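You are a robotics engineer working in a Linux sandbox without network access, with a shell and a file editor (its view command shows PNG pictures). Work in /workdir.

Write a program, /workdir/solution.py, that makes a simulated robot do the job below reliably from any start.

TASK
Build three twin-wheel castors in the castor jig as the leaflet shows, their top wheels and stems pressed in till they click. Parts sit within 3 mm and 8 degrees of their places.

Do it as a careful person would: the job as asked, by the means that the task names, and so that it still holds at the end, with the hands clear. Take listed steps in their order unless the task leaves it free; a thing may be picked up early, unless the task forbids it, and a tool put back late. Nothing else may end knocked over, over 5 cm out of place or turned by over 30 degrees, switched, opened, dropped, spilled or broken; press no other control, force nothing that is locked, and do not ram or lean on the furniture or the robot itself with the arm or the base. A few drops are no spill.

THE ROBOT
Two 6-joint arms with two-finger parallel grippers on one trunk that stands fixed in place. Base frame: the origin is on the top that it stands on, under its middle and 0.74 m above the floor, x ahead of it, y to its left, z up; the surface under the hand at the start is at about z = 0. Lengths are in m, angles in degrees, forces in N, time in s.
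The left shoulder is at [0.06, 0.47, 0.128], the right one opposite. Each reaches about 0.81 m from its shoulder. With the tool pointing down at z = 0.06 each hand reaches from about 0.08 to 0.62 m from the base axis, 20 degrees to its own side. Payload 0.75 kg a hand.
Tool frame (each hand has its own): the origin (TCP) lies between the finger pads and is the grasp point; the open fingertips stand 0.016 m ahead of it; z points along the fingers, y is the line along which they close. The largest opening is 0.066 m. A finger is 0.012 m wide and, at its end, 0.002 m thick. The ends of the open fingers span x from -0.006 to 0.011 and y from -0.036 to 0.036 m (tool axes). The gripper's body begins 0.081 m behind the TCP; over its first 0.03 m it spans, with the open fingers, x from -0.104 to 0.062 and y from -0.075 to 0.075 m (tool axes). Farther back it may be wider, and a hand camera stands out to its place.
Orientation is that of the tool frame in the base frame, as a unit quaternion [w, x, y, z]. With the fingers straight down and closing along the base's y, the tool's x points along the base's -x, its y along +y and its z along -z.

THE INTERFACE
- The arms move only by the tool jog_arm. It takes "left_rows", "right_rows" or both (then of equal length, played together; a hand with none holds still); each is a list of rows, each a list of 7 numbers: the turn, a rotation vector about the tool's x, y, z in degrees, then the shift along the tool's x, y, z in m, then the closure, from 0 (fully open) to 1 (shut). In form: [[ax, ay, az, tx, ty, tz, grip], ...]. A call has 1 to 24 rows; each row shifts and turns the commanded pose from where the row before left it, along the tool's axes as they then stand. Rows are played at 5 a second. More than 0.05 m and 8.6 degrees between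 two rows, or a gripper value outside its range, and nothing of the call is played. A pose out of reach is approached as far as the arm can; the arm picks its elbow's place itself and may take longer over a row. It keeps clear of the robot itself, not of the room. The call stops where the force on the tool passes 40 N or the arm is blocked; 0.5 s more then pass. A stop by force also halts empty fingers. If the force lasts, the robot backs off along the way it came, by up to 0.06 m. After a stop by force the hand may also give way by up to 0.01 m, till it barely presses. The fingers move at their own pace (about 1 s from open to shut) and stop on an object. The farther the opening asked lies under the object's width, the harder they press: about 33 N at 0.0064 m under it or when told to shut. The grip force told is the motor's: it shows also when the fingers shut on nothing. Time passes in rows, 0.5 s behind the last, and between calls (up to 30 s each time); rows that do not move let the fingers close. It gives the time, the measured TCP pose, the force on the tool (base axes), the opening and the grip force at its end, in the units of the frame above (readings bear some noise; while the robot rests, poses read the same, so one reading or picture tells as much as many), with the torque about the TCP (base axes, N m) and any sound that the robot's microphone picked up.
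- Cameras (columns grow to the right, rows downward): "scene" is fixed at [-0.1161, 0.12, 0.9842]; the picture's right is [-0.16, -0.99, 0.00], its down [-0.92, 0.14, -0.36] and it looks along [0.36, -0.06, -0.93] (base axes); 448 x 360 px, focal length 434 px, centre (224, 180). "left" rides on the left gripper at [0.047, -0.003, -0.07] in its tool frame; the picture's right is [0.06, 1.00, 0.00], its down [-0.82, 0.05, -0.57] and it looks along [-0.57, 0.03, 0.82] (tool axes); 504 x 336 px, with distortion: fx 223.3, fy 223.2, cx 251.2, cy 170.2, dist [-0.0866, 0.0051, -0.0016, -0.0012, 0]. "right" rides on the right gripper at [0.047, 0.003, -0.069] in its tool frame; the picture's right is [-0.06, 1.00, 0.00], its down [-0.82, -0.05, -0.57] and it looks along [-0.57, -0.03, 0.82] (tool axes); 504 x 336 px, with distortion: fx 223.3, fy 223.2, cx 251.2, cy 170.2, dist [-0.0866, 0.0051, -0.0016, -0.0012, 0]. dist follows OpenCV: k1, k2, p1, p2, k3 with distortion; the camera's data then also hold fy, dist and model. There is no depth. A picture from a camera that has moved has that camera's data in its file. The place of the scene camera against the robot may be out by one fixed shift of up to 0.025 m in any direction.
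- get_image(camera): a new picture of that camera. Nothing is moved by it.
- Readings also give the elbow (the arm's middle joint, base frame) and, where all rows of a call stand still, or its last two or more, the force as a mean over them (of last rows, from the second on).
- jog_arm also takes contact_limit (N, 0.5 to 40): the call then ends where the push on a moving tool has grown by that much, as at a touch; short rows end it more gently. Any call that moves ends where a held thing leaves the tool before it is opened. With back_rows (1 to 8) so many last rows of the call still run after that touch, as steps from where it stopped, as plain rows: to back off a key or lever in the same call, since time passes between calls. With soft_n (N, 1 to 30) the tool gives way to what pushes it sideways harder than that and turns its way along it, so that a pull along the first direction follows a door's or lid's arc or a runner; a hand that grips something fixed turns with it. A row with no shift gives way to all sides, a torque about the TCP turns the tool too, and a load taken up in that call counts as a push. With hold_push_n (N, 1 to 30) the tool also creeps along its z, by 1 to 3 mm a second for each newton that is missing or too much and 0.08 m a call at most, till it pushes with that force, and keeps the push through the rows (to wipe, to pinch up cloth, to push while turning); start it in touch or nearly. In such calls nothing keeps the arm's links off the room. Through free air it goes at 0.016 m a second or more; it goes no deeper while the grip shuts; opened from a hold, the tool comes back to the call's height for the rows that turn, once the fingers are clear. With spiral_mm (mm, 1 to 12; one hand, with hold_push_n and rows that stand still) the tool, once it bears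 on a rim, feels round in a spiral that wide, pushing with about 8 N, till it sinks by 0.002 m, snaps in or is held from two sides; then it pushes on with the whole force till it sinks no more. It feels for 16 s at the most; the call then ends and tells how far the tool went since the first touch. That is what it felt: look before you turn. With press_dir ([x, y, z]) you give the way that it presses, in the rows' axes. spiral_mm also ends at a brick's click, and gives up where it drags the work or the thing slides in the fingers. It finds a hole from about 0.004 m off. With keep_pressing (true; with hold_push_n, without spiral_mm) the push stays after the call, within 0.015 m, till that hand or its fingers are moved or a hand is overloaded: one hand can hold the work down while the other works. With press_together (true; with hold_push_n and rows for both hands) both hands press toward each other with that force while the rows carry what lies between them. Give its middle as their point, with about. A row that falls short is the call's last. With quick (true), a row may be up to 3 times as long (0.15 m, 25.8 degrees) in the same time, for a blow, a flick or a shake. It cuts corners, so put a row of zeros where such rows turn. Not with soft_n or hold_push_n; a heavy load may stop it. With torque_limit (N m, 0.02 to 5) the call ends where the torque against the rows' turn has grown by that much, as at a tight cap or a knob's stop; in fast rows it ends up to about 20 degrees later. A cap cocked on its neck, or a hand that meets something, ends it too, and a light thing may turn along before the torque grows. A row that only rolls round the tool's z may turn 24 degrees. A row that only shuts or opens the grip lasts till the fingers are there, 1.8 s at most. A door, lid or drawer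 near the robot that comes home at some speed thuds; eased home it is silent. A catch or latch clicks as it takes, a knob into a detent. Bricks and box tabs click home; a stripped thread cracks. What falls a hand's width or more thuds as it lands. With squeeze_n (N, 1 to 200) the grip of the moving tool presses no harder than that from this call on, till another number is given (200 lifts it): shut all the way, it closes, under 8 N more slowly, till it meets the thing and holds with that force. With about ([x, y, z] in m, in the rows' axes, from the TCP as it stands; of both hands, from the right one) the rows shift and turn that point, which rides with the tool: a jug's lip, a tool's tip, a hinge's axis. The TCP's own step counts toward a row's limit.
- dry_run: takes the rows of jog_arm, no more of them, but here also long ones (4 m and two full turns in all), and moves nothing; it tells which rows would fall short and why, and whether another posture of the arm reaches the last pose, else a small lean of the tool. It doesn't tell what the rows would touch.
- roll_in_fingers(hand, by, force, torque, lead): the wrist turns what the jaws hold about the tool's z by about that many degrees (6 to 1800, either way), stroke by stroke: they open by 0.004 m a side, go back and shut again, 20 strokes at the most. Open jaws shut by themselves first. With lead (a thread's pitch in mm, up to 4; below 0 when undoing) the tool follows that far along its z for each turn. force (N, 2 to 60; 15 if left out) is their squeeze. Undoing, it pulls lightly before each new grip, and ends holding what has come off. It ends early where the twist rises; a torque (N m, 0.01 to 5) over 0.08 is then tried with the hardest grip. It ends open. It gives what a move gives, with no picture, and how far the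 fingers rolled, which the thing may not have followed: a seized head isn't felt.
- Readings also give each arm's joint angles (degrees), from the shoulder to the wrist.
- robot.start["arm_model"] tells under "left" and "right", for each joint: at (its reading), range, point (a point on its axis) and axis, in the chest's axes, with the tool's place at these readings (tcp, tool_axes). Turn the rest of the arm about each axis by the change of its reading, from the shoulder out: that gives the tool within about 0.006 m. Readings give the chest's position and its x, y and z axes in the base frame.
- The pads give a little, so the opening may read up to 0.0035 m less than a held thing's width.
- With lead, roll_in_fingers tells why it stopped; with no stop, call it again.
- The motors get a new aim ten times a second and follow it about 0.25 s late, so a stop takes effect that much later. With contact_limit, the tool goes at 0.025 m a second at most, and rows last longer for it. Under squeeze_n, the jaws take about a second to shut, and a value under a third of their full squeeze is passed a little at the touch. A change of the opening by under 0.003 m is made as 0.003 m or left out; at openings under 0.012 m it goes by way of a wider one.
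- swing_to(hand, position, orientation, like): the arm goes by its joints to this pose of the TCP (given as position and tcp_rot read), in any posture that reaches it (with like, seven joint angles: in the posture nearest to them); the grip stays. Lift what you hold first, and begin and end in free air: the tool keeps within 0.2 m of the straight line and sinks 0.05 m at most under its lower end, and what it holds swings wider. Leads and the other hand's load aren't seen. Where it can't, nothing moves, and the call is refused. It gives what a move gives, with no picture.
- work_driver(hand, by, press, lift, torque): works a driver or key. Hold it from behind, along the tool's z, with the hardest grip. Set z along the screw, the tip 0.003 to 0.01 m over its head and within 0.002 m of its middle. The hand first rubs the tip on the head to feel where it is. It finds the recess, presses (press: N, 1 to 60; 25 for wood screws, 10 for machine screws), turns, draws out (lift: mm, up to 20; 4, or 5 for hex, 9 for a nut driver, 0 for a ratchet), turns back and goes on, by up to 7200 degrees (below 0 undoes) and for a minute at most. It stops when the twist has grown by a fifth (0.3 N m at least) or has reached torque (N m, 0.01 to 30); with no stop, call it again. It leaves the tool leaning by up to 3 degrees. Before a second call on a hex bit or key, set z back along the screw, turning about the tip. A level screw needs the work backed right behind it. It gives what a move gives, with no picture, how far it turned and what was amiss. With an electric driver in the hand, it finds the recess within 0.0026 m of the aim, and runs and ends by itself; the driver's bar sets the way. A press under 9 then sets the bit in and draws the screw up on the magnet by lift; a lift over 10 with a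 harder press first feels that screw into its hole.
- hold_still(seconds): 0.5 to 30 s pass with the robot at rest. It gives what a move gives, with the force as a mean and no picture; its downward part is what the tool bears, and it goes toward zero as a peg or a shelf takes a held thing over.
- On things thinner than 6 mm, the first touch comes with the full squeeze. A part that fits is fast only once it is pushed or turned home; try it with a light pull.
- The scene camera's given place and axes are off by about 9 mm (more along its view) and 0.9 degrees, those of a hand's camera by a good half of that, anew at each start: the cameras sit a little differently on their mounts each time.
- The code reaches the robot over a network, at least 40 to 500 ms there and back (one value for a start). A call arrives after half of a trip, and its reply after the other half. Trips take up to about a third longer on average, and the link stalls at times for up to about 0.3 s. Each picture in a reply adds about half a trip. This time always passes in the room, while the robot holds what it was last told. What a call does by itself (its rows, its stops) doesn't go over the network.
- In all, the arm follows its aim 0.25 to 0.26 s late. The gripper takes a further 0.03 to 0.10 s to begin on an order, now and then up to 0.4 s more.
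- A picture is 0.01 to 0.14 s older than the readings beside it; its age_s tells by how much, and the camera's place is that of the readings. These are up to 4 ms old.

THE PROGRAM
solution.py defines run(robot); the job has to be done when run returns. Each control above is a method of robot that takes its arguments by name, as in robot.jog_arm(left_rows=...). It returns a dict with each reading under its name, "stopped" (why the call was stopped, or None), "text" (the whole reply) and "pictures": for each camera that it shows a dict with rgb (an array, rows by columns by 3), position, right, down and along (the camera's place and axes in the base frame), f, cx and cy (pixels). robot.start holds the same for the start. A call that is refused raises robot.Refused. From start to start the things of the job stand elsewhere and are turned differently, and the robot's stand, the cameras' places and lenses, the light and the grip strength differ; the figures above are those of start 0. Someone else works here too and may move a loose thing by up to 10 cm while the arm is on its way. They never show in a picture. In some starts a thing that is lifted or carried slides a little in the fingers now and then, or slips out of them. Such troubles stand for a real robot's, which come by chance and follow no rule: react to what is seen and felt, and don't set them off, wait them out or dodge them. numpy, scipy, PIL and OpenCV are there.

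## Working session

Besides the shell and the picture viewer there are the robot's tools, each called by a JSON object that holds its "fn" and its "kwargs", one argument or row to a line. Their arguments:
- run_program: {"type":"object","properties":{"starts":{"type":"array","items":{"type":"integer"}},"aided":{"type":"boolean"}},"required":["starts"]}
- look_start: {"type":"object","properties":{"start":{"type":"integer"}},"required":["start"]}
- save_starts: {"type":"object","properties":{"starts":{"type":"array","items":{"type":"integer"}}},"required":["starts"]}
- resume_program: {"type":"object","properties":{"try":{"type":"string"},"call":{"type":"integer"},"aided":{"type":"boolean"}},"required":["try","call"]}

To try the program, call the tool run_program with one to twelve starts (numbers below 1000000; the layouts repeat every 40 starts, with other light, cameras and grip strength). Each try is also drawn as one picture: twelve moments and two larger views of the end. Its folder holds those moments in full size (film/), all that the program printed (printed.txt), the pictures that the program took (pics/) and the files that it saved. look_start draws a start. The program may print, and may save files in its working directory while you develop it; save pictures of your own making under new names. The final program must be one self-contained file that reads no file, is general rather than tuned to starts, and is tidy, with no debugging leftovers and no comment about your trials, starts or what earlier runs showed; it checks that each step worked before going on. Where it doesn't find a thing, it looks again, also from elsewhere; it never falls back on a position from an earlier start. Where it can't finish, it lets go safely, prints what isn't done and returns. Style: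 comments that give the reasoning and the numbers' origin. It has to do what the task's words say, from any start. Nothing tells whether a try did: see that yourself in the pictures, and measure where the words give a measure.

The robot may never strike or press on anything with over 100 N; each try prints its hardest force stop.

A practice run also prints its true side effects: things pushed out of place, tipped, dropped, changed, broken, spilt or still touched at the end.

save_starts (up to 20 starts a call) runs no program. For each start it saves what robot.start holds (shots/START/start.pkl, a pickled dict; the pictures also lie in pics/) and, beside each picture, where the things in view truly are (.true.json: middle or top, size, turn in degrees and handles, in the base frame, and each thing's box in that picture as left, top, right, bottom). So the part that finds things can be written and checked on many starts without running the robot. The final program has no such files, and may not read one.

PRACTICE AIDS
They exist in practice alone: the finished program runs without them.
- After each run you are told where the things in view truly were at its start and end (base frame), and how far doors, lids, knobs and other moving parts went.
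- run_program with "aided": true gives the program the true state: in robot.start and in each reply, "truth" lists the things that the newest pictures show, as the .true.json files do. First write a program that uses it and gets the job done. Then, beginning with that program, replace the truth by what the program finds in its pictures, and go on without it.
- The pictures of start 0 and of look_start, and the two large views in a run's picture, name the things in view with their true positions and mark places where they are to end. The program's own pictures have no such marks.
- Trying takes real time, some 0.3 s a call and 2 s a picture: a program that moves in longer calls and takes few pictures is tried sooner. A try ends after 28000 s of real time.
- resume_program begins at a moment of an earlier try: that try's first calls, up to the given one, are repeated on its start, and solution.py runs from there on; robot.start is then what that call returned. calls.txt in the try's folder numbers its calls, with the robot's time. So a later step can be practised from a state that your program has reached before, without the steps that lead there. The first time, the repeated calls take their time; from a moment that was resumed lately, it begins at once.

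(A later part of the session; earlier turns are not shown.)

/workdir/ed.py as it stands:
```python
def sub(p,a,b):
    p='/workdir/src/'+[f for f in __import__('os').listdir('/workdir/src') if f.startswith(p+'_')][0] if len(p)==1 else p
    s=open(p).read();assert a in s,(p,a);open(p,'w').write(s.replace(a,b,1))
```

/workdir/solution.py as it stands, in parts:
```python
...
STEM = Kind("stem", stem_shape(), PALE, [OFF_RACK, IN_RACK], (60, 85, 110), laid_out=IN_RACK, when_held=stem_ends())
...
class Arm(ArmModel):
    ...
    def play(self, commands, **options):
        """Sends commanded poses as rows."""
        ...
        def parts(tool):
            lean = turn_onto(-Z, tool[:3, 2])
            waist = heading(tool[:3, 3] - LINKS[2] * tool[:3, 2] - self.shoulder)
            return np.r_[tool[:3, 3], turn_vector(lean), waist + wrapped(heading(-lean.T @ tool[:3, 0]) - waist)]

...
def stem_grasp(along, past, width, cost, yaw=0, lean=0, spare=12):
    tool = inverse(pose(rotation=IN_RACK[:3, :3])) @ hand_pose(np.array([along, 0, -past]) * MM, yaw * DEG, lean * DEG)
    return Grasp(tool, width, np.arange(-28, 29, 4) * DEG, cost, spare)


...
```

```bash
cd /workdir && cat src/h_arm.py src/i_planner.py
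```

```text
# ---------------------------------------------------------------------------------------------
# Moving an arm
# ---------------------------------------------------------------------------------------------

ROW_GRAIN = spread(.1, .01)                       # the robot rounds each row to this
STIFFNESS = np.array([80, 265, 220, 50, 55, 25])  # N m per radian, from the joints' lag under a known push
WAIST_TORQUE = 11                                 # N m; at a lag of over 8 degrees the robot calls the arm blocked


class Setback(Exception):
    """A step has not worked; it may be tried again."""


def hand_pose(tips, yaw=0, lean=0):
    """The tool's pose with its fingertips at a point, its camera looking along `yaw`, and leaning that way."""
    rotation = turn(Z * yaw) @ turn(-Y * lean) @ DOWN
    return pose(np.asarray(tips) - rotation @ TIPS, rotation)


class Arm(ArmModel):
    """Moves an arm whose joints hang behind their commands by their load and their friction."""

    def __init__(self, robot, side, world):
        super().__init__(side, world.belief)
        self.robot, self.world = robot, world
        self.reply = robot.start
        self.read(self.reply)
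        self.command, self.closure = self.reading, 0
        self.adrift = True  # the robot's commanded pose may differ from `command` by some millimetres
        self.trim = np.zeros(6)  # what the joints need beyond their usual lead, in about this posture
        self.held, self.heard = None, ""

    def look(self):
        look = Look(self.world, self, self.robot.get_image(camera=self.side)["pictures"][self.side])
        if self.world.jig:
            look.take_in()
        return look

    def lead(self, joints, directions):
        """How far each command has to lie from where its joint is to stop; with no direction, to rest unstrained."""
        load = weight_levers(joints)[1]
        droop = np.array([0, .15 + .92 * load, .55, 0, 0, 0]) * DEG
        friction = np.array([.3, .22 + .44 * load, .48, .12, .15, .3]) * DEG
        return directions * friction - droop + self.trim

    def aim(self, joints, directions=np.zeros(6)):
        return shifted(chain(joints + self.lead(joints, directions))[2], self.shoulder)

    def play(self, commands, **options):
        """Sends commanded poses as rows."""
        rows = []
        for command in commands:
            step = change_between(self.command, command)
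            count = int(max(np.linalg.norm(step[:3]) / .045, np.linalg.norm(step[3:]) / (8.4 * DEG))) + 1
            for left in range(count, 0, -1):
                step = np.round(change_between(self.command, command) / left / ROW_GRAIN) * ROW_GRAIN
                rows.append([*map(float, step[3:] / DEG), *map(float, step[:3]), self.closure])
                self.command = changed(self.command, step)
        for first in range(0, len(rows), 24):
            self.reply = self.robot.jog_arm(**{self.side + "_rows": rows[first:first + 24]}, **options)
            self.read(self.reply)
            self.heard += str(self.reply.get("heard") or "")
            if self.reply["stopped"]:
                self.command, self.adrift = self.aim(self.joints), True  # the robot holds the arm about where it is
                break
        if self.held and self.opening < self.held.grasp.width - 5 * MM:
            thing, self.held = self.held, None
            self.world.lose(thing)
            raise Setback(f"the {thing.kind.name} has slipped from the fingers")

    def swing(self, tool):
        """Goes by the joints, in free air. It also sets the commanded pose, which rows only change."""
        command = self.aim(self.joints_for(tool))
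        *vector, w = Rotation.from_matrix(command[:3, :3]).as_quat().tolist()
        with contextlib.suppress(self.robot.Refused):
            self.read(self.robot.swing_to(hand=self.side, position=command[:3, 3].tolist(), orientation=[w, *vector],
                                          like=self.reply[self.side + "_joint angles"]))
            self.command, self.adrift = command, False

    def line(self, start, end, step):
        """Poses on a straight line. The hand turns the way that keeps the wrist's roll within its range."""
        def parts(tool):
            lean = turn_onto(-Z, tool[:3, 2])
            waist = heading(tool[:3, 3] - LINKS[2] * tool[:3, 2] - self.shoulder)
            return np.r_[tool[:3, 3], turn_vector(lean), waist + wrapped(heading(-lean.T @ tool[:3, 0]) - waist)]

        first, last = parts(start), parts(end)
        count = int(max(np.linalg.norm((last - first)[:3]) / step, np.linalg.norm((last - first)[3:]) / (7 * DEG))) + 1
        return [pose(between[:3], turn(between[3:6]) @ turn(Z * between[6]) @ DOWN)
                for between in np.linspace(first, last, count + 1)[1:]]

    def drive(self, path):
        """Leads each joint along a path by its friction, and then lets it rest, so that it doesn't creep on."""
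        commands, directions, before = [], np.zeros(6), self.joints
        self.trim *= np.exp(-2 * np.linalg.norm(path[-1] - before))
        for joints in path:
            directions = np.clip(directions + (joints - before) / (.02 * DEG), -1, 1)
            commands.append(self.aim(joints, directions))
            before = joints
        self.play(commands + commands[-1:] * 2 + [self.aim(before)])
        stopped = self.reply["stopped"]
        if stopped:
            self.play([self.aim(self.joints)] * 5)  # time for the fingers to shut, if they are empty
            raise Setback(f"the {self.side} arm was {stopped}")

    def move(self, *tools, step=.035):
        corners = [self.tool(), *tools]
        path = [self.joints_for(tool) for pair in zip(corners, corners[1:]) for tool in self.line(*pair, step)]
        self.drive([joints for joints in path if np.isfinite(joints).all()] or [self.joints])

    def set_opening(self, opening):
        self.closure = float(np.clip(1 - opening / FULL_OPENING, 0, 1))
        self.play([self.command] * 3)

    def relax(self):
        self.play([self.aim(self.joints)] * 2)

    def error(self, target, point, joints=None):
        tool = self.tool(joints)
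        return np.r_[apply(target, point) - apply(tool, point), turn_vector(target[:3, :3] @ tool[:3, :3].T)]

    def steer(self, target, tolerance, point, push=np.zeros(3)):
        """One small move to a pose, judged at a point of the tool, there pushing with a force (N).

        Each start of a joint scatters by nearly a millimetre, so as few as possible are moved, and
        friction holds the others. Returns by how much each has fallen short.
        """
        miss = self.error(target, point)
        jacobian = np.stack([(miss - self.error(target, point, self.joints + nudge)) / 1e-5 for nudge in np.eye(6) * 1e-5], 1)
        if (abs(miss) > spread(25, 20)).any():
            raise Setback(f"the {self.side} hand is far from where it should be")
        weights = np.repeat([3, 1], 3) / tolerance
        choices = [[3, 4, *more] for count in range(5) for more in itertools.combinations((1, 0, 5, 2), count)]
        for moving in choices[-1:] if push.any() else choices:
            step = np.zeros(6)
            step[moving] = np.linalg.lstsq(jacobian[:, moving] * weights[:, None], miss * weights, rcond=None)[0]
            if (abs(miss - jacobian @ step) < .7 * tolerance).all():
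                break
        wanted, strain = self.joints + step, push @ jacobian[:3] / STIFFNESS
        directions = np.clip((step + strain) / (np.array([.05, .05, .1, .2, .3, .2]) * DEG), -1, 1)
        aims = solve_chain(shifted(self.command, -self.shoulder))
        aims = np.where(np.isfinite(aims), aims, self.joints)
        aims[moving] = (wanted + strain + self.lead(wanted, directions))[moving]
        self.play([shifted(chain(aims)[2], self.shoulder)] * 2)
        return (wanted - self.joints) * (step != 0)

    def settle(self, target, tolerance, point=TIPS):
        """Steers in free air till the pose is met, and learns from what is missed each time."""
        for _ in range(6):
            if (abs(self.error(target, point)) < tolerance).all():
                break
            before, short = self.joints, self.steer(target, tolerance, point)
            stuck = abs(self.joints - before) < .04 * DEG
            self.trim += np.where(stuck, .7, .3) * np.clip(short, -.5 * DEG, .5 * DEG)
            if self.reply["stopped"] or abs(self.trim).max() > .8 * DEG:  # twice what friction asks: it has met something
                self.trim = np.zeros(6)
                self.relax()
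                break


# ---------------------------------------------------------------------------------------------
# Choosing the hand, the grasp and the way
# ---------------------------------------------------------------------------------------------

CARRY_HEIGHT = .08  # of a part's foot or of empty fingertips; a finished castor stands 59 mm high
SURVEY_HEIGHT = .29  # above the leaflet's top edge
LEANS = np.array([0, 10, 18, 25, 32, -12, -22]) * DEG
ALL_ROUND = np.arange(0, 360, 15) * DEG
RELAY_COST, NO_WAY = 4, 1000


class Grasp:
    """The tool's pose in a part's frame. It holds as well after any of `spins` about the part's z.

    The fingers come with an opening that is `spare` mm over the part's width.
    """

    def __init__(self, tool, width, spins, cost, spare=12):
        self.tool, self.width, self.spins, self.cost = tool, width * MM, spins, cost
        self.opening = min(FULL_OPENING, self.width + spare * MM)

    def on(self, part, spin):
        return part @ pose(rotation=turn(Z * spin)) @ self.tool


def upright_grasps(tips, width, yaws=(0,), spins=ALL_ROUND):
    return [Grasp(hand_pose((tips + 5 * abs(lean) * Z) * MM, yaw * DEG, lean), width, spins, abs(lean) * 2 + 10 * lean ** 2)
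            for yaw in yaws for lean in LEANS]


def stem_grasp(along, past, width, cost, yaw=0, lean=0, spare=12):
    tool = inverse(pose(rotation=IN_RACK[:3, :3])) @ hand_pose(np.array([along, 0, -past]) * MM, yaw * DEG, lean * DEG)
    return Grasp(tool, width, np.arange(-28, 29, 4) * DEG, cost, spare)


GRASPS = {
    AXLE_WHEEL: upright_grasps((0, 0, 20), 8),  # by the pin, so that the fingers stay clear of the nest's ring
    BUSH: upright_grasps((0, 0, 4), 14),
    # Between the round guard and one of the two flats that lie opposite it.
    YOKE: upright_grasps((-2, -.2, 3.5), 55, (0, 180), [0]) + upright_grasps((-7.5, -1.5, 3.5), 40.4, (-79, 101), [0]),
    SNAP_WHEEL: upright_grasps((0, 0, 3.5), 50),
    # Best by the collar, for the rack leaves no room behind it, and so far past the axis that it may slide a little.
    STEM: [stem_grasp(along, past, width, cost + yaw / 115, yaw) for yaw in (0, 180)
           for along, past, width, cost in ((-2.3, 8.9, 16, 0), (-1, 5, 16, 3), (-10, 3.5, 10.5, 6))],
}
BY_SHANK = stem_grasp(-10, 6.5, 10.5, 0)
# These only get a fallen stem out of a tight place: by its tail, its collar, its nose, or by both ends.
RESCUES = [stem_grasp(along, 2.5, width, 20 + abs(lean) / 10, yaw + half_turn, lean, spare=7)
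           for along, width, yaw in ((-15, 10.5, 0), (-9, 10.5, 0), (-2, 16, 0), (5, 16, 0), (12, 9.5, 0), (0, 41.2, 90))
           for half_turn in (0, 180) for lean in (0, 22, -22)]
# A bush that has toppled is taken with the hand leaning one way, and set down with it leaning the other.
# Where there is no room for that, it is first moved with the hand upright, by its sides or by its ends.
RIGHTING = [Grasp(end @ tool @ pose(Z * 2.5 * MM), width, ALL_ROUND, cost) for end in (pose(), BUSH.end_for_end) for tool, width, cost in (
    (hand_pose(BUSH.middle, 0, -50 * DEG), 14, 5), (hand_pose(BUSH.middle, 0, 60 * DEG), 14, 5),
    (hand_pose(BUSH.middle, 0, 90 * DEG), 14, 16), (pose(BUSH.middle, turn(X * 90 * DEG)) @ hand_pose(0 * X), 17, 18))]


def grasp_of(held):
    """The grasp as it truly is."""
    return Grasp(inverse(held.local.value), held.grasp.width / MM, held.grasp.spins, 0)


def hand_points(opening):
    """Points on the hand's skin in the tool's axes, and the room (m) that each wants around it."""
    half, points = opening / MM / 2, []
    for behind in (0, 4, 9, 15, 22, 30, 40, 52, 65):
        for x, y, side in itertools.product(np.linspace(-1.8 - .353 * behind, 8.2 + .21 * behind, 3 + behind // 15),
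                                            (.1 * behind, 2.5 + .42 * behind), (-1, 1)):
            points.append((x, side * (half + y), 16 - behind))
    points += itertools.product((0, 22), (-half - 38, -half - 20, half + 20, half + 38), (-27, -50))  # the fingers' slides
    points += itertools.product((30, 47, 64), (-20, 0, 20), (-65,))                                   # the camera
    points += itertools.product(np.linspace(-104, 62, 8), np.linspace(-75, 75, 7), (-81, -125))       # the body
    points += [(*spoke[:2] * 55, z) for spoke in Shape.spokes(10) for z in (-160, -200, -240)]        # the wrist
    points = np.array(points) * MM
    return points, .06 * (TIPS[2] - points[:, 2])


class Planner:
    def __init__(self, world, arms):
        self.world, self.arms = world, arms

    def clearance(self, tools, opening, ignore=(), held=None):
        """The least room (m) that the hand and what it holds have in any of these poses."""
        points, wanted = hand_points(opening)
        if held:
            load = apply(held.local.value, held.kind.corners)
            points, wanted = np.vstack([points, load]), np.r_[wanted, np.zeros(len(load))]
        points, wanted = np.vstack([apply(tool, points) for tool in tools]), np.tile(wanted, len(tools))
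        room = [(points[:, 2] - wanted).min() * 4, (self.world.furniture.distances(points) - wanted).min()]
        for thing in self.world.things:
            near = np.linalg.norm(points - thing.middle(), axis=1) < thing.kind.radius + .04
            if thing is not held and thing not in ignore and near.any():
                distances = thing.kind.shape.distances(apply(inverse(thing.pose()), points[near]))
                room.append((distances - wanted[near]).min() - (8 * MM if thing.kind is LEAFLET else 0))
        return min(room)

    def best_spin(self, arm, grasp, part, ignore=()):
        """The cost and the spin of the best way to have a grasp on a part at this pose, coming from above."""
        options = []
        for spin in grasp.spins:
            tool = grasp.on(part, spin)
            raised = shifted(tool, Z * max(.02, CARRY_HEIGHT - part[2, 3]))
            if arm.reaches(raised) and arm.reaches(tool):
                joints = arm.joints_for(tool)
                stretch = max(0, 55 * DEG - joints[2])  # a stretched arm has the most friction
                options.append((6 * stretch ** 2 + .25 * joints[5] ** 2 + 3 * (1 + tool[2, 2]), spin, tool, raised))
        best = np.inf, None
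        for cost, spin, tool, raised in sorted(options, key=lambda option: option[0]):
            if cost > best[0]:
                break
            room = self.clearance([tool, shifted(tool, Z * .015), raised], grasp.opening, ignore)
            cost += 4 * max(0, 1 - room / (9 * MM)) ** 2
            if room > MM and cost < best[0]:
                best = cost, spin
        return best

    def route(self, arm, target):
        """The corners of the lowest way to a pose, up, across and down, that has room and is within reach."""
        start, routes = arm.tool(), []
        hub = np.array([.2, .2 * arm.sign, 0])  # between the leaflet, the mast and the arm's own foot
        for height, by_hub in itertools.product((0, .1, .125, .17, .24, .33), (False, True)):
            corners = [shifted(tool, Z * max(0, height - tool[2, 3])) for tool in (start, target)]
            if by_hub:
                corners.insert(1, pose(hub + Z * corners[0][2, 3], turn(-Z * arm.sign) @ DOWN))
            across = [tool for pair in zip(corners, corners[1:]) for tool in arm.line(*pair, .015)]
            if all(np.isfinite(arm.joints_for(tool)).all() for tool in corners + across):
                opening = max(arm.opening, FULL_OPENING * (1 - arm.closure))
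                routes.append((self.clearance(across, opening, held=arm.held), corners + [target]))
                if routes[-1][0] > 12 * MM:
                    break
        return max(routes, key=lambda route: route[0])[1] if routes else [target]

    def ways(self, kind, frame, ignore):
        """The cost of each hand and grasp for a part at a pose."""
        def costs(grasps):
            return {way: way[1].cost / 2 + self.best_spin(*way, frame, ignore)[0] for way in itertools.product(self.arms, grasps)}

        usual = costs(RIGHTING if kind is BUSH and frame[2, 2] < .7 else GRASPS[kind])
        return costs(RESCUES) if kind is STEM and np.isinf(min(usual.values())) else usual

    def choose(self, kind, castors):
        """The part to fetch next, its castor, the hand and the grasp.

        The parts are shared out among the castors so that as few as possible need setting down on the way.
        """
        things = self.world.loose(kind)
        placing = {castor: self.ways(kind, castor.goal(kind), castor.nearby(kind)) for castor in castors}
        plans = {}
        for thing in things:
            taking = self.ways(kind, thing.pose(), [thing])
            for castor, costs in placing.items():
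                relay = RELAY_COST + min(costs.values())
                totals = {way: taking[way] + min(costs.get(way, relay), relay) for way in taking}
                way = min(totals, key=totals.get)
                plans[thing, castor] = min(totals[way], NO_WAY), thing, castor, *way
        count = min(len(things), len(castors))
        shares = [[plans[pair] for pair in zip(some_things, some_castors)] for some_things in itertools.permutations(things, count)
                  for some_castors in itertools.combinations(castors, count)]
        cost, *plan = min(min(shares, key=lambda share: sum(plan[0] for plan in share)), key=lambda plan: plan[0])
        if cost >= NO_WAY:
            for thing in things:
                self.world.lose(thing)  # so that they are looked for anew
            raise Setback(f"no {kind.name} can be taken where it lies")
        return plan

    def spin_to_fit(self, arm, castor):
        """How a hand is to turn what it holds for a castor; None if it had better set it down to be taken anew."""
        kind, ignore = arm.held.kind, castor.nearby(arm.held.kind) + [arm.held]
        cost, spin = self.best_spin(arm, grasp_of(arm.held), castor.goal(kind), ignore)
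        return spin if cost < RELAY_COST or cost < RELAY_COST + 1 + min(self.ways(kind, castor.goal(kind), ignore).values()) else None

    def views(self, place, row, heights, yaws):
        """Hands and poses in which a place shows at a row of the picture (in focal lengths from its middle)."""
        arms = sorted(self.arms, key=lambda arm: np.linalg.norm(place - arm.shoulder))
        for height, arm, lean, yaw in itertools.product(heights, arms, (0, 18, -18), yaws):
            tool = hand_pose(Z * height, yaw * DEG, lean * DEG)
            camera = tool @ arm.mount.value
            ray = camera[:3, :3] @ [0, row, 1]
            tool = shifted(tool, (place - camera[:3, 3] + ray * (camera[2, 3] - place[2]) / ray[2]) * [1, 1, 0])
            if arm.reaches(tool) and self.clearance([tool, shifted(tool, Z * .03)], FULL_OPENING) > .012:
                yield arm, tool

    def views_round(self, place):
        """Strips across a place, as the fingers leave them in view, that show all within 0.1 m of it."""
        views = [next(self.views(place, -.53, [SURVEY_HEIGHT], (yaw, yaw + 180)), None) for yaw in (0, 90, 45, 135)]
        return list(filter(None, views))

    def close_views(self, place):
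        """Between the open fingers, from four sides."""
        heights = np.r_[max(.05, place[2] + .035) + np.array([0, .03, .08]), SURVEY_HEIGHT]
        views = [next(self.views(place, -.12, heights, yaw + np.array([0, 30, -30])), None) for yaw in (0, 90, 180, 270)]
        return list(filter(None, views))

    def free_spots(self, kind):
        """Places on the table with room for a part and for the fingers around it."""
        spots = TABLE_GRID[::5, ::5][widened(self.world.paleness < 0, -3)[::5, ::5]]
        shapes = [(thing.kind.shape, thing.pose()) for thing in self.world.things if not isinstance(thing.carrier, Arm)]
        for shape, frame in shapes + [(self.world.furniture, pose())]:
            spots = spots[shape.distances(apply(inverse(frame), spots)) > kind.radius + 10 * MM]
        return spots * [1, 1, 0]

    def resting_place(self, arm, castor):
        """Where a hand is to set its part down so that it can then be taken to its castor: its rest, and its pose at release.

        The hand can lean by 30 degrees one way and 42 the other. A bush stands up by itself from a tilt of 40.
        """
        kind, grasp = arm.held.kind, grasp_of(arm.held)
        up = (kind.rests[0] @ grasp.tool)[2]
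        lean = np.clip(np.arcsin(-up[0]), -30 * DEG, 42 * DEG)
        rotation = turn_onto(grasp.tool[:3, :3] @ hand_pose(0 * X, 0, lean)[2, :3], grasp.tool[:3, :3] @ up[:3])
        tilt = pose(kind.middle, rotation) @ pose(-kind.middle)
        grasp.tool = tilt @ grasp.tool
        onward = self.ways(kind, castor.ideal(kind), castor.nearby(kind))
        onward = {way: min(cost, NO_WAY) for way, cost in onward.items()}
        taker = min(onward, key=onward.get)[0]
        spots = self.free_spots(kind)
        reach = np.max([abs(np.linalg.norm((spots - hand.shoulder)[:, :2], axis=1) - .35) for hand in (arm, taker)], axis=0)
        best = np.inf, None, None
        for spot in spots[np.argsort(reach + .3 * np.linalg.norm(spots - [.25, 0, 0], axis=1))][:150]:
            for yaw in np.array([0, 35, -35]) * DEG if kind in (YOKE, STEM) else [0]:
                rest = pose(rotation=turn(Z * yaw)) @ kind.rests[0]
                rest = shifted(rest, spot - apply(rest, kind.middle) * [1, 1, 0])
                cost, spin = self.best_spin(arm, grasp, shifted(rest, Z * 3 * MM), [arm.held])
                if cost < best[0]:
                    cost += min(way[1].cost / 2 + onward[way] + self.best_spin(*way, rest, [arm.held])[0]
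                                for way in sorted(onward, key=onward.get)[:5]) - min(onward.values())
                    best = min(best, (cost, rest, spin), key=lambda option: option[0])
            if best[0] < 1.2:
                break
        _, rest, spin = best
        if rest is None:
            return None
        release = rest @ pose(rotation=turn(Z * spin)) @ tilt
        lowest = min(apply(release, kind.corners)[:, 2].min(), apply(grasp.on(rest, spin), TIPS)[2] - MM)
        return rest, shifted(release, -Z * lowest)
```

```bash
cd /workdir && sed -n 1,290p src/j_job.py
```

```text
# ---------------------------------------------------------------------------------------------
# The job
# ---------------------------------------------------------------------------------------------

# Fingertip x and y, and the camera's yaw and lean, for the left hand; the right one mirrors them. The fingers
# leave a strip of 0.18 m in view, and these strips cover what the arms reach. The yaws tell the wrist's errors.
SURVEY = [(.21, .10, 0, 0), (.25, .12, -90, 0), (.30, .15, -180, 0), (.25, .40, 0, 0), (.36, .28, 0, 0),
          (.13, .22, -180, 10), (.38, .03, 0, 5), (.42, .33, 0, 18)]
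HOVER_HEIGHT = .055  # above any loose part


class Seat:
    """A part's place on the part that carries it, the way it comes from, and how far out (mm) it first
    meets that part, is surely past its rim, and needs pressing."""

    def __init__(self, carrier, place, way, entry, sure, free_till=0, patience=3):
        self.carrier, self.place, self.way, self.patience = carrier, place, way, patience
        self.entry, self.sure, self.free_till = entry * MM, sure * MM, free_till * MM


SEATS = {  # in the leaflet's order
    AXLE_WHEEL: Seat(JIG, pose(Z * PLATE_TOP), Z, 6.5, 2.6),
    BUSH: Seat(AXLE_WHEEL, pose(Z * 14.8 * MM), Z, 27, 11),
    YOKE: Seat(AXLE_WHEEL, pose(Z * 14.8 * MM), Z, 16.5, 6.5),
    SNAP_WHEEL: Seat(AXLE_WHEEL, pose(Z * 31.6 * MM), Z, 10.5, 4.2, 1.2),
    STEM: Seat(YOKE, pose(np.array([-40.5, 18, 8]) * MM, IN_RACK[:3, :3]), -X, 18, 9.5, 5.5, patience=1),
}
MOST_STEPS, MOST_REPEATS = 28, 4  # steps, and setbacks of one sort, with no further part fitted


class Castor:
    """A nest and what has been built in it. `parts` also has a stem that lies in its socket unpressed."""

    def __init__(self, name, jig, offset):
        self.name, self.offset, self.parts, self.done = name, offset, {JIG: jig}, set()
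        self.unchecked, self.squarings = False, 0

    def witness(self):
        """The uppermost part, whose pose tells for all."""
        return next(self.parts[kind] for kind in (SNAP_WHEEL, YOKE, BUSH, AXLE_WHEEL, JIG) if kind in self.parts)

    def in_place(self, thing):
        """The task allows 3 mm and 8 degrees, and the measurement may err by another millimetre."""
        return thing.kind.agree(thing.pose(), self.ideal(thing.kind), 4 * MM, 8 * DEG)

    def skewed(self):
        """Whether the stem has used up half of the 3 mm sideways. What three tries haven't mended is left."""
        return STEM in self.done and self.squarings < 3 and abs(self.goal(STEM) - self.ideal(STEM))[1, 3] > 1.5 * MM

    def take_out(self, kind):
        del self.parts[kind]
        self.done.discard(kind)

    def local(self, kind):
        return shifted(SEATS[kind].place, Y * self.offset * (kind is AXLE_WHEEL))

    def goal(self, kind):
        return self.parts[SEATS[kind].carrier].pose() @ self.local(kind)

    def ideal(self, kind):
        """The part's pose if all that carries it stood in the middle of its play."""
        return self.parts[JIG].pose() if kind is JIG else self.ideal(SEATS[kind].carrier) @ self.local(kind)

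    def way(self, kind):
        return self.parts[SEATS[kind].carrier].pose()[:3, :3] @ SEATS[kind].way

    def nearby(self, kind):
        """What the fingers have to come close to in fitting a part."""
        return [thing for thing in self.parts.values() if thing.kind is not JIG or kind is STEM]


def sagging_stem(gap):
    """How an unpressed stem lies on its yoke: tail down, as far as the socket's 1.5 mm of play lets it."""
    inside = SEATS[STEM].entry - gap
    pivot = pose(Z * (STEM.height - inside / 2))
    return shifted(SEATS[STEM].place, -X * gap) @ pivot @ pose(rotation=turn(-Y * 1.5 * MM / inside)) @ inverse(pivot)


def tolerance(kind, aside, along, way=Z):
    """How closely a hand is steered (mm). The turn of a round part about its axis hardly matters."""
    way = abs(way).round()
    return spread(aside + (along - aside) * way, 1 + 3 * way * (kind.symmetric and (kind is not STEM or way[0] != 0)))


class Insertion:
    """The last stretch of a held part's way. `goal` gives the part's pose at its end as it is now believed to be."""

    def __init__(self, arm, goal, way, spin):
        self.arm, self.thing, self.goal, self.way, self.spin = arm, arm.held, goal, way, spin
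        self.aside = np.zeros(3)

    def tool(self, gap):
        return shifted(grasp_of(self.thing).on(self.goal(), self.spin), self.way * gap + self.aside)

    def nose(self):
        """The point of the part that enters first, in the tool's axes."""
        return apply(self.thing.local.value, Z * self.thing.kind.height * (self.thing.kind is STEM))

    def offset(self):
        return -self.arm.error(self.tool(0), self.nose())[:3]

    def gap(self):
        return self.offset() @ self.way

    def line_up(self, gap):
        self.arm.settle(self.tool(gap), tolerance(self.thing.kind, .8, 1.5, self.way), self.nose())

    def step_to(self, gap, push):
        self.arm.steer(self.tool(gap), tolerance(self.thing.kind, .5, 1, self.way), self.nose(), push)

    def slide(self, end, patience=3, caught=np.inf):
        """Moves the part in by steps till its gap is `end` or it sticks under a light push.

        Before the gap `caught` it must not stray by more than the chamfers take up, or it would shove the castor.
        """
        stalls = 0
        for _ in range(16):
            before = self.gap()
            self.step_to(before - np.clip(before - end + 1.5 * MM, 2 * MM, 5.5 * MM), -self.way * 1.5 * stalls)
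            stalls = stalls + 1 if before - self.gap() < MM else 0
            astray = self.gap() > caught and np.linalg.norm(np.cross(self.offset(), self.way)) > 2.1 * MM
            if self.gap() < end + (1.8 if stalls else .5) * MM or stalls > patience or astray:
                break

    def enter(self, seat):
        """A part that bears on a rim doesn't slide sideways in so soft an arm. So it is drawn back for each
        new aim: three times straight at the place, then all round it."""
        across = unit(np.cross(self.way, Y))
        for spoke in [0 * X] * 3 + list(Shape.spokes(5)):
            self.aside = 1.3 * MM * (spoke[0] * across + spoke[1] * Y)
            self.line_up(seat.entry + 3 * MM)
            self.slide(seat.free_till, seat.patience, max(seat.entry - 6 * MM, seat.entry / 2))
            if self.gap() < seat.sure:
                self.aside = np.zeros(3)
                return True
            self.arm.relax()
            self.arm.move(self.tool(seat.entry + 4 * MM), step=5 * MM)
            if self.thing not in self.arm.look().measured:
                break
        return False

    def press(self, pushes):
        """Pushes harder by steps till the click is heard."""
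        for push in pushes:
            self.step_to(self.gap() - MM, push)
            if "snap" in self.arm.heard or "click" in self.arm.heard:
                return True
            if self.arm.reply["stopped"]:
                break
        return False


class Job:
    def __init__(self, robot):
        self.world = World()
        self.arms = [Arm(robot, side, self.world) for side in ("left", "right")]
        self.planner = Planner(self.world, self.arms)
        self.castors = []
        self.tried = []  # the places that the present search has examined
        self.bound_for = self.taken_from = None  # of the part in hand

    def begin(self):
        for arm in self.arms:
            arm.swing(pose([*(.75 * arm.reading[:2, 3] + .25 * arm.shoulder[:2]), SURVEY_HEIGHT + .02], DOWN))
            arm.move(self.parking(arm))
        self.world.calibrate([sighting for arm in self.arms for sighting in self.sight_jig(arm)])
        for arm in self.arms[::-1]:
            for tool in self.survey(arm)[3:]:
                if self.world.leaflet is None or any(len(self.world.loose(kind)) < 3 for kind in SEATS):
                    self.look_from(arm, tool)
        for stem in self.world.loose(STEM):
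            self.world.add_cradle(stem)
        for thing in self.world.things:
            thing.doubtful = False  # nothing has fallen yet
        self.castors = [Castor(name, self.world.jig, offset) for name, offset in zip(("left", "middle", "right"), NESTS)]

    def build(self):
        """Takes one step after another till nothing is missing and each castor has been seen in its place."""
        fewest = np.inf
        while self.missing() or any(castor.unchecked for castor in self.castors):
            if len(self.missing()) < fewest:
                fewest, steps, setbacks = len(self.missing()), 0, []
            if steps >= MOST_STEPS or any(setbacks.count(setback) >= MOST_REPEATS for setback in setbacks):
                raise Setback("the work does not get on")
            steps += 1
            try:
                self.step()
            except Setback as setback:
                print(f"Setback: {setback}.")
                setbacks.append(str(setback))

    def review(self):
        """Work on one castor may have disturbed another."""
        for castor in self.castors:
            castor.unchecked = True
        self.build()

    def missing(self):
        return [(kind, castor) for kind in SEATS for castor in self.castors if kind not in castor.done]

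    def step(self):
        holder = next((arm for arm in self.arms if arm.held), None)
        unchecked = [castor for castor in self.castors if castor.unchecked]
        kind = next((kind for kind, _ in self.missing()), None)
        castors = [castor for other, castor in self.missing() if other is kind]
        unpressed = [castor for castor in castors if kind in castor.parts]
        if holder:
            ready = holder.held.kind is kind and not holder.held.askew and holder.held.grasp not in RESCUES
            spin = self.planner.spin_to_fit(holder, self.bound_for) if ready else None
            if spin is None:
                self.set_down(holder)
            else:
                self.fit(holder, self.bound_for, spin)
        elif unchecked:
            self.check(unchecked[0])
        elif unpressed:
            self.press_stem(unpressed[0])
        else:
            self.fetch(kind, castors)

    def finish(self):
        for arm in sorted(self.arms, key=lambda arm: not arm.held):
            try:
                if arm.held:
                    self.set_down(arm)
                self.park(arm)
            except Setback as setback:
                print(f"Setback: {setback}.")
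        if not self.castors:
            print("Not done: all three castors.")
        for kind, castor in self.missing():
            print(f"Not done: the {kind.name} of the {castor.name} castor.")

    # -- getting about and looking

    @staticmethod
    def parking(arm):
        return hand_pose([.26, .5 * arm.sign, SURVEY_HEIGHT])

    @staticmethod
    def survey(arm):
        return [hand_pose([x, y * arm.sign, SURVEY_HEIGHT], yaw * arm.sign * DEG, lean * DEG) for x, y, yaw, lean in SURVEY]

    def park(self, arm):
        if np.linalg.norm((arm.tool() - self.parking(arm))[:3, 3]) > .05:
            arm.move(*self.planner.route(arm, self.parking(arm)))

    def travel(self, arm, target):
        self.park(self.arms[arm is self.arms[0]])
        arm.move(*self.planner.route(arm, target))
        if arm.adrift:
            arm.swing(arm.tool())

    def look_from(self, arm, tool):
        arm.closure = 0
        self.travel(arm, tool)
        return arm.look()

    def sight_jig(self, arm):
        sightings = []
        for tool in self.survey(arm):
            if len(sightings) < 3:
                look = self.look_from(arm, tool)
                fit = look.find_jig()
                sightings += [(look, fit)] if fit else []
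        if not sightings:
            raise Setback(f"the {arm.side} hand's camera does not find the jig")
        return sightings

    def search(self, kind, count):
        """Looks till so many loose parts are known: where parts have gone missing, then all over the table."""
        def enough():
            for thing in self.world.loose(kind):
                if thing.doubtful and thing in self.world.things:
                    self.examine(thing)
            return sum(not thing.doubtful for thing in self.world.loose(kind)) >= count

        if enough():
            return
        views = [view for place in self.world.lost_at[:-3:-1] for view in self.planner.views_round(place)]
        views += [(arm, tool) for arm in self.arms for tool in self.survey(arm)]
        for thing in self.world.things:
            if thing.loose and thing.kind is not kind and thing.kind.colour == kind.colour:  # one wheel may pass for the other
                views += self.planner.close_views(thing.middle())[:2]
        for view in views:
            strays = sorted(self.look_from(*view).patches(kind), key=lambda patch: patch.borders_on(WOOD))
            while not enough() and strays:
                place = strays.pop().place
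```

```bash
cd /workdir && sed -n 291,540p src/j_job.py; cat devtail.py f1.py
```

```text
                if all(np.linalg.norm(place - other) > .03 for other in self.tried):
                    self.tried.append(place)
                    self.world.add(kind, kind.placed(place, kind.rests[0][:3, :3]), covariance_of(spread(5, 20)))
            if enough():
                break
        self.world.lost_at, self.tried = [], []
        if not self.world.loose(kind):
            raise Setback(f"no {kind.name} is to be found")

    def examine(self, thing):
        """Looks closely from all sides to tell how a part lies. A fitted one that shows in its place is left at that."""
        self.world.examined, looks = thing if thing.loose else None, []
        try:
            for view in self.planner.close_views(thing.middle()):
                looks.append(self.look_from(*view))
                if thing in looks[-1].measured:
                    return
        except Setback as setback:  # the hand is not to go there again
            print(f"Setback: {setback}.")
        self.world.examined = None
        frame = free_pose(thing, looks)
        if frame is None:
            self.world.lose(thing)
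            return
        rest = thing.kind.rest_near(frame)
        thing.doubtful, thing.askew, thing.evidence = False, rest is None, thing.evidence or int(thing.kind is not SNAP_WHEEL)
        if rest is None:
            self.world.seat(thing, None, frame, covariance_of(spread(1, 3)))
        else:
            self.world.seat(thing, None, rest, on_table(rest, 1.5, 3))

    def check(self, castor):
        """A part that has left its place becomes a loose part again, unless it has clicked onto the others."""
        thing, castor.unchecked = castor.witness(), False
        if thing.kind is JIG:
            return
        self.examine(thing)
        found = thing in self.world.things
        if found and castor.in_place(thing):
            if thing.loose:
                self.seat(thing, castor, castor.local(thing.kind))
            if castor.skewed():
                self.square_up(castor)
        elif found and thing.kind is SNAP_WHEEL:
            self.straighten(castor)
        else:
            self.world.hand_to(thing, None, 0)
            castor.take_out(thing.kind)
            raise Setback(f"the {thing.kind.name} of the {castor.name} castor is not in its place")

    # -- handling parts

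    def fetch(self, kind, castors):
        self.search(kind, len(castors))
        thing, self.bound_for, arm, grasp = self.planner.choose(kind, castors)
        self.take_hold(arm, thing, grasp, [thing])
        self.taken_from = thing.pose()
        arm.move(shifted(arm.tool(), Z * .025), step=8 * MM)

    def take_hold(self, arm, thing, grasp, ignore):
        kind = thing.kind
        spin = self.planner.best_spin(arm, grasp, thing.pose(), ignore)[1]
        if spin is None:
            raise Setback(f"the {kind.name} is out of reach")

        def tool(raised=0):
            return shifted(grasp.on(thing.pose(), spin), Z * raised)

        def doubt(trouble):
            thing.doubtful = True
            raise Setback(trouble)

        over = apply(thing.pose(), kind.corners)[:, 2].max() + 3 * MM - apply(tool(), TIPS)[2]
        hover = max(HOVER_HEIGHT - apply(tool(), TIPS)[2], over + 8 * MM)
        arm.closure = 1 - grasp.opening / FULL_OPENING
        self.travel(arm, tool(hover))
        if thing not in arm.look().measured or thing.kind is not kind:
            doubt(f"the {kind.name} is not where it was")
        if (self.planner.clearance([tool(), tool(.015)], grasp.opening, ignore) < 0
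                or not arm.reaches(tool(), 5 * DEG) or (abs(arm.error(tool(hover), TIPS)) > spread(20, 20)).any()):
            raise Setback(f"the {kind.name} has to be taken another way")
        arm.move(tool(over), step=.01)
        arm.settle(tool(over), tolerance(kind, 1.5, 4))
        arm.move(tool(4 * MM), step=6 * MM)
        if arm.error(tool(), TIPS)[2] < -11 * MM:
            doubt(f"the fingers have landed on the {kind.name}")
        arm.settle(tool(), tolerance(kind, 2, 3))
        arm.look()
        if thing not in self.world.things or thing.kind is not kind:
            doubt(f"the {kind.name} is not where it was")
        arm.settle(tool(), tolerance(kind, .6 if kind is STEM else 1, 1))
        if not self.shut_on(arm, thing, grasp, spin):
            doubt(f"the fingers have not closed well on the {kind.name}")
        arm.look()  # against this picture a later slide in the fingers shows

    def shut_on(self, arm, thing, grasp, spin):
        arm.set_opening(0)
        if not -4.5 * MM < arm.opening - grasp.width < 1.5 * MM:  # the pads give by up to 3.5 mm
            arm.set_opening(grasp.opening)
            arm.move(shifted(arm.tool(), Z * .04), step=.01)
            return False
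        self.world.hand_to(thing, arm, covariance_of(spread(.7, 1.5)))
        self.world.square_in_fingers(thing, inverse(grasp.on(pose(), spin)))
        if thing.kind is BUSH and thing.local.value[2, 2] > 0:  # the end nearer to the hand is to be its top
            self.world.reverse(thing)
        arm.held, arm.heard, thing.grasp = thing, "", grasp
        return True

    def fit(self, arm, castor, spin):
        thing, kind, seat = arm.held, arm.held.kind, SEATS[arm.held.kind]
        insertion = Insertion(arm, lambda: castor.goal(kind), castor.way(kind), spin)
        clear = SEATS[BUSH if kind is YOKE else kind].entry + 10 * MM
        self.travel(arm, insertion.tool(clear))
        if (thing not in arm.look().measured or not arm.reaches(insertion.tool(0), 5 * DEG)
                or (abs(arm.error(insertion.tool(clear), TIPS)) > spread(12, 12)).any()):
            thing.askew = True
            raise Setback(f"the {kind.name} has shifted in the fingers")
        if kind is YOKE:  # it passes the pin with 3 mm to spare before it meets the bush
            arm.settle(insertion.tool(clear - 8 * MM), tolerance(kind, 1.5, 3), insertion.nose())
        went_in = insertion.enter(seat)
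        if went_in and kind is SNAP_WHEEL:  # push fits take 24 N at the most
            went_in = insertion.press(np.outer(range(4, 33, 4), -Z))
        if not went_in:
            thing.askew = True
            arm.relax()
            arm.move(insertion.tool(clear), step=5 * MM)
            raise Setback(f"the {kind.name} has not gone in")
        if kind is STEM:
            self.leave(arm, castor, sagging_stem(insertion.gap()))
        else:
            castor.done.add(kind)
            self.leave(arm, castor, castor.local(kind))

    def press_stem(self, castor):
        """Fingers on the collar meet the yoke before the stem is home, so it is pressed by its shank.

        The arm with the shorter lever does it: the other's waist would give way farther than the robot allows.
        """
        stem, push = castor.parts[STEM], X - .3 * Y  # towards the axle, so that the yoke doesn't swing round it
        levers = {arm: abs(np.cross(stem.middle() - arm.shoulder, push)[2]) for arm in self.arms}
        arm = min(levers, key=levers.get)
        self.straddle(arm, stem.pose)
        arm.look()
        castor.take_out(STEM)
        castor.unchecked = True
        if not self.shut_on(arm, stem, BY_SHANK, 0):
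            if stem.doubtful:
                self.world.lose(stem)
            else:  # it may hang lower than was thought
                stem.doubtful = True
                self.seat(stem, castor, sagging_stem(11 * MM))
            raise Setback("the fingers have missed the stem in its socket")
        # It is steered by the jig, not by the yoke, since its collar has to pass between the jig's posts.
        insertion = Insertion(arm, lambda: castor.ideal(STEM), -self.world.jig.pose()[:3, 0], 0)
        insertion.line_up(max(insertion.gap(), 3 * MM))
        # First straight, till the nose bears. A harder push would tip the castor over the nest's ring,
        # which lies 17 mm lower and 65 mm ahead, unless it aims at that ring.
        hardest = min(28, WAIST_TORQUE / levers[arm])
        if not insertion.press([*np.outer((1, 2, 4), push), *np.outer(np.linspace(7, hardest, 11), push - .27 * Z)]):
            self.leave(arm, castor, sagging_stem(2 * MM))
            raise Setback("the stem has not clicked")
        castor.done.add(STEM)
        insertion.step_to(insertion.gap(), 5 * push)  # eased off at once, the arm would spring back and tilt the castor
        arm.relax()
        arm.settle(shifted(insertion.tool(insertion.gap()), Z * .5 * MM), spread([2.5, .9, 1.5], [4, 3, 2]), insertion.nose())
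        self.leave(arm, castor, castor.local(STEM))

    def straddle(self, arm, stem_pose):
        """Brings the open fingers to both sides of the shank of a stem in the jig, whose pose a function gives."""
        def tool(raised=0):
            return shifted(BY_SHANK.on(stem_pose(), 0), Z * raised)

        arm.closure = 1 - BY_SHANK.opening / FULL_OPENING
        self.travel(arm, tool(.028))
        arm.look()
        arm.settle(tool(.016), tolerance(STEM, 1.5, 3))
        arm.settle(tool(), tolerance(STEM, .8, 1.2, X))

    def square_up(self, castor):
        """Opening fingers may drag a castor round in its play. Fingers that all but shut on its stem turn it back."""
        castor.squarings += 1
        arm = min(self.arms, key=lambda arm: np.linalg.norm(castor.parts[STEM].middle() - arm.shoulder))
        self.straddle(arm, lambda: shifted(castor.ideal(STEM), -X * 3 * MM))
        arm.set_opening(BY_SHANK.width + .5 * MM)
        self.let_go(arm)
        for kind in (AXLE_WHEEL, YOKE, STEM):
            self.seat(castor.parts[kind], castor, castor.local(kind))
        castor.unchecked = True

    def straighten(self, castor):
        """A castor that rides on its nest's ring is taken by the top wheel and put down again."""
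        wheel, castor.unchecked = castor.parts[SNAP_WHEEL], True
        ways = self.planner.ways(SNAP_WHEEL, wheel.pose(), castor.nearby(SNAP_WHEEL))
        arm, grasp = min(ways, key=ways.get)
        self.take_hold(arm, wheel, grasp, castor.nearby(SNAP_WHEEL))
        spin = heading(wheel.pose()[:3, 0]) - heading(self.world.jig.pose()[:3, 0])
        insertion = Insertion(arm, lambda: castor.ideal(SNAP_WHEEL), Z, spin)
        try:
            arm.move(insertion.tool(4 * MM), step=3 * MM)
            insertion.line_up(4 * MM)
            insertion.slide(0)
        finally:
            self.seat(wheel, castor, castor.local(SNAP_WHEEL))
            self.let_go(arm)

    def seat(self, thing, castor, local):
        castor.parts[thing.kind] = thing
        self.world.seat(thing, castor.parts[SEATS[thing.kind].carrier], local, on_table(local, .4, 1.5 * (thing.kind is YOKE)))
        self.world.belief.loosen(castor.parts[AXLE_WHEEL].local, on_table(pose(), .4, 0))

    def leave(self, arm, castor, local):
        self.seat(arm.held, castor, local)
        castor.unchecked = True
        self.let_go(arm)
        castor.unchecked = castor.witness() not in arm.look().measured or not castor.in_place(castor.witness()) or castor.skewed()

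    def set_down(self, arm):
        thing = arm.held
        rest, release = self.planner.resting_place(arm, self.bound_for) or [self.taken_from] * 2
        insertion = Insertion(arm, lambda: release, Z, 0)
        self.travel(arm, insertion.tool(HOVER_HEIGHT))
        arm.look()
        arm.move(insertion.tool(6 * MM), step=.01)
        insertion.slide(0)
        self.world.seat(thing, None, rest, on_table(rest, 2, 3))
        thing.doubtful = thing.askew or thing.kind is STEM  # it may topple or roll
        self.bound_for.unchecked = thing.askew
        self.let_go(arm)

    @staticmethod
    def let_go(arm):
        arm.held = None
        arm.relax()
        arm.set_opening(arm.opening + 13 * MM)
        arm.move(shifted(arm.tool(), Z * .04), step=.01)


def run(robot):
    job = Job(robot)
    try:
        job.begin()
        job.build()
        job.review()
    except (Setback, robot.Refused) as trouble:
        print(f"Giving up: {trouble}.")
    finally:
        job.finish()


import pickle,time,copy
np.set_printoptions(precision=2,suppress=True,linewidth=170)
class Rec:
    def __init__(s,robot): s.r=robot;s.start=robot.start;s.Refused=robot.Refused;s.log=[('start',{},{k:v for k,v in robot.start.items() if k!='pictures'})]
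    def __getattr__(s,name):
        if name.startswith('__'): raise AttributeError(name)
        def f(**k):
            r=getattr(s.r,name)(**k);q=dict(r)
            if q.get('pictures'): q['pictures']={c:{**p,'rgb':cv2.imencode('.png',p['rgb'])[1]} for c,p in q['pictures'].items()}
            s.log.append((name,k,q));return r
        return f
    def __getstate__(s): return {}
    def __setstate__(s,d): pass
def run(robot):
    rec=Rec(robot)
    try: main(rec)
    except Exception:
        import traceback;print(traceback.format_exc(),'\n'*3000)
    finally: pickle.dump(rec.log,open('log.pkl','wb'))
import io,zlib
def _glob(): 
    g={k:v for k,v in globals().items() if isinstance(v,Kind) or (isinstance(v,type) and v.__module__==Kind.__module__)}
    for k,v in list(g.items()):
        if isinstance(v,Kind): g[k+'.shape']=v.shape
    return g
def dumps(o):
    ids={id(v):k for k,v in _glob().items()};f=io.BytesIO()
    class P(pickle.Pickler):
        def persistent_id(s,x): return ids.get(id(x))
    P(f).dump(o);return zlib.compress(f.getvalue(),1)
def loads(b):
    g=_glob()
    class U(pickle.Unpickler):
        def persistent_load(s,k): return g[k]
    return U(io.BytesIO(zlib.decompress(b))).load()
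def checkpoint(job,name):
    n=len(job.arms[0].robot.log)-1;open('ck_%s.bin'%name,'wb').write(dumps(job));print('CHECKPOINT',name,'call',n+getattr(job,'base',0))
def restore(robot,path,call=0):
    job=loads(open(path,'rb').read());job.base=call
    for a in job.arms: a.robot=robot
    return job
_look=Arm.look
def look(self,*a,**k):
    n=len(self.robot.log);open('look_%04d.bin'%n,'wb').write(dumps(self));lk=_look(self,*a,**k);lk.n=n;return lk
Arm.look=look
def mm(T1,T2): return change_between(T1,T2)/spread(1,1)

_st=Arm.steer
def steer(self,target,tol,point,push=np.zeros(3)):
    r=_st(self,target,tol,point,push)
    if VERBOSE: print('    steer',len(self.robot.log)-1,(-self.error(target,point)/spread(1,1)).round(1),''.join(str(i) for i in range(6) if r[i]!=0),'push',round(np.linalg.norm(push)),self.reply[self.side+'_wrist_force'],'z %.1f x %.1f'%(apply(self.tool(),point)[2]/MM,apply(self.tool(),point)[0]/MM),self.reply.get('heard',''))
    return r
Arm.steer=steer;VERBOSE=True
_look2=Arm.look
def look2(self,*a,**k):
    L=self.held.local.value.copy() if self.held else None
    lk=_look2(self,*a,**k)
    print('  look',lk.n,self.side,' '.join(t.kind.name[:2]+('*' if t.carrier else '') for t in lk.measured),('held %s %.1f'%((np.r_[(self.held.local.value-L)[:3,3],turn_vector(self.held.local.value[:3,:3]@L[:3,:3].T)]/spread(1,1)).round(1),self.opening/MM)) if self.held else '')
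    return lk
Arm.look=look2
_ch=Planner.choose
def choose(self,kind,castors):
    t0=time.process_time();p=_ch(self,kind,castors);print('== plan',kind.name,p[0].pose()[:2,3]/MM,p[1].name,p[2].side,GRASPS[kind].index(p[3]) if p[3] in GRASPS[kind] else '?','%.1fs'%(time.process_time()-t0),'call',len(p[2].robot.log));return p
Planner.choose=choose

_sl=Insertion.slide
def slide(self,*a):
    _sl(self,*a)
    if self.gap()>SEATS[self.thing.kind].sure: print('miss%.0f'%(self.gap()/MM))
Insertion.slide=slide

_ex=Job.examine
def examine(self,thing):
    n=len(self.arms[0].robot.log);seated=not thing.loose;_ex(self,thing);log=self.arms[0].robot.log
    if seated and not thing.loose and thing in self.world.things: print('chk%d'%sum(e[0]=='get_image' for e in log[n:]));return
    key={'axle wheel':'axle','top wheel':'snap'}.get(thing.kind.name,thing.kind.name)
    ts=[t for e in log[n:] for t in e[2].get('truth',[]) if key in t['name']];s=''
    if ts:
        t=min(ts,key=lambda t:np.linalg.norm(t['centre']-thing.middle()));s='/%d,z%d,e%.0f'%(t['tilt'],t['centre'][2]/MM,np.linalg.norm(t['centre']-thing.middle())/MM)
    print('EX@%d(%s%s)'%(n,('%.0f'%(np.arccos(np.clip(thing.pose()[2,2],-1,1))/DEG)+'a'*thing.askew) if thing in self.world.things else 'none',s))
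Job.examine=examine
_fp=free_pose
def free_pose(thing,looks):
    if looks: open('ex_%04d.bin'%looks[0].n,'wb').write(dumps((thing,[(l.world,l.arm,l.joints,l.n) for l in looks])))
    return _fp(thing,looks)
_sd=Job.set_down
def set_down(self,arm): print('T@%d'%len(arm.robot.log));_sd(self,arm)
Job.set_down=set_down
def main(robot):
    t0=time.time()
    job=Job(robot);job.begin()
    go(job,t0)
def go(job,t0):
    _a=Job.step;robot=job.arms[0].robot;robot.job=job
    def step(self):
        if len(robot.log)>1300: raise RuntimeError("too long")
        n=len(robot.log)-1+getattr(self,'base',0);m=self.missing()
        checkpoint(self,str(n));_a(self)
        if len(self.missing())<len(m): print('DONE',m[0][0].name,'real %.0f cpu %.0f sim %.0f'%(time.time()-t0,time.process_time(),max(a.reply['time_s'] for a in self.arms)))
    Job.step=step
    try: job.build();job.review()
    except Setback as s: print('GIVING UP',s)
    checkpoint(job,'end');job.finish()
    print('\n'*3000)
```

```bash
cd /workdir && cp -r src src_bak6 && cat ed.py && python - <<'EOF'
from ed import sub
sub('a','import contextlib\n','''"""Builds three twin-wheel castors in the jig, in the leaflet's order: the axle wheels, the bushes, the yokes,
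the top wheels (pressed till they click) and the stems (pressed till they click).

The arms' readings are off by millimetres and degrees, while the parts have about a millimetre of play. So
the parts' known shapes are laid on the edges in the hand cameras' pictures, and one Kalman filter learns from
them both where the things are and how each arm errs. A held part and its seat show in the same picture, so
what is left of the arm's error cancels. Each step is checked (by the opening, the depth reached, the click and
a picture), and the next one is chosen from what is then known, which also takes care of moved or dropped parts.
"""

import contextlib
''')
sub('i','''    STEM: [stem_grasp(along, past, width, cost + yaw / 115, yaw) for yaw in (0, 180)
''','''    # A hand that is turned about has the socket behind its camera's back, so that costs more.
    STEM: [stem_grasp(along, past, width, cost + extra, yaw) for yaw, extra in ((0, 0), (180, 1.57))
''')
EOF
cat src/*.py > solution.py && python -m py_compile solution.py && python -m pyflakes solution.py; grep -n "open(\|pickle\|truth" solution.py; wc solution.py; awk 'length>130' solution.py | wc -l
```

```text
def sub(p,a,b):
    p='/workdir/src/'+[f for f in __import__('os').listdir('/workdir/src') if f.startswith(p+'_')][0] if len(p)==1 else p
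    s=open(p).read();assert a in s,(p,a);open(p,'w').write(s.replace(a,b,1))
  2071  12781 106771 solution.py
13
python3.13: No module named pyflakes
```

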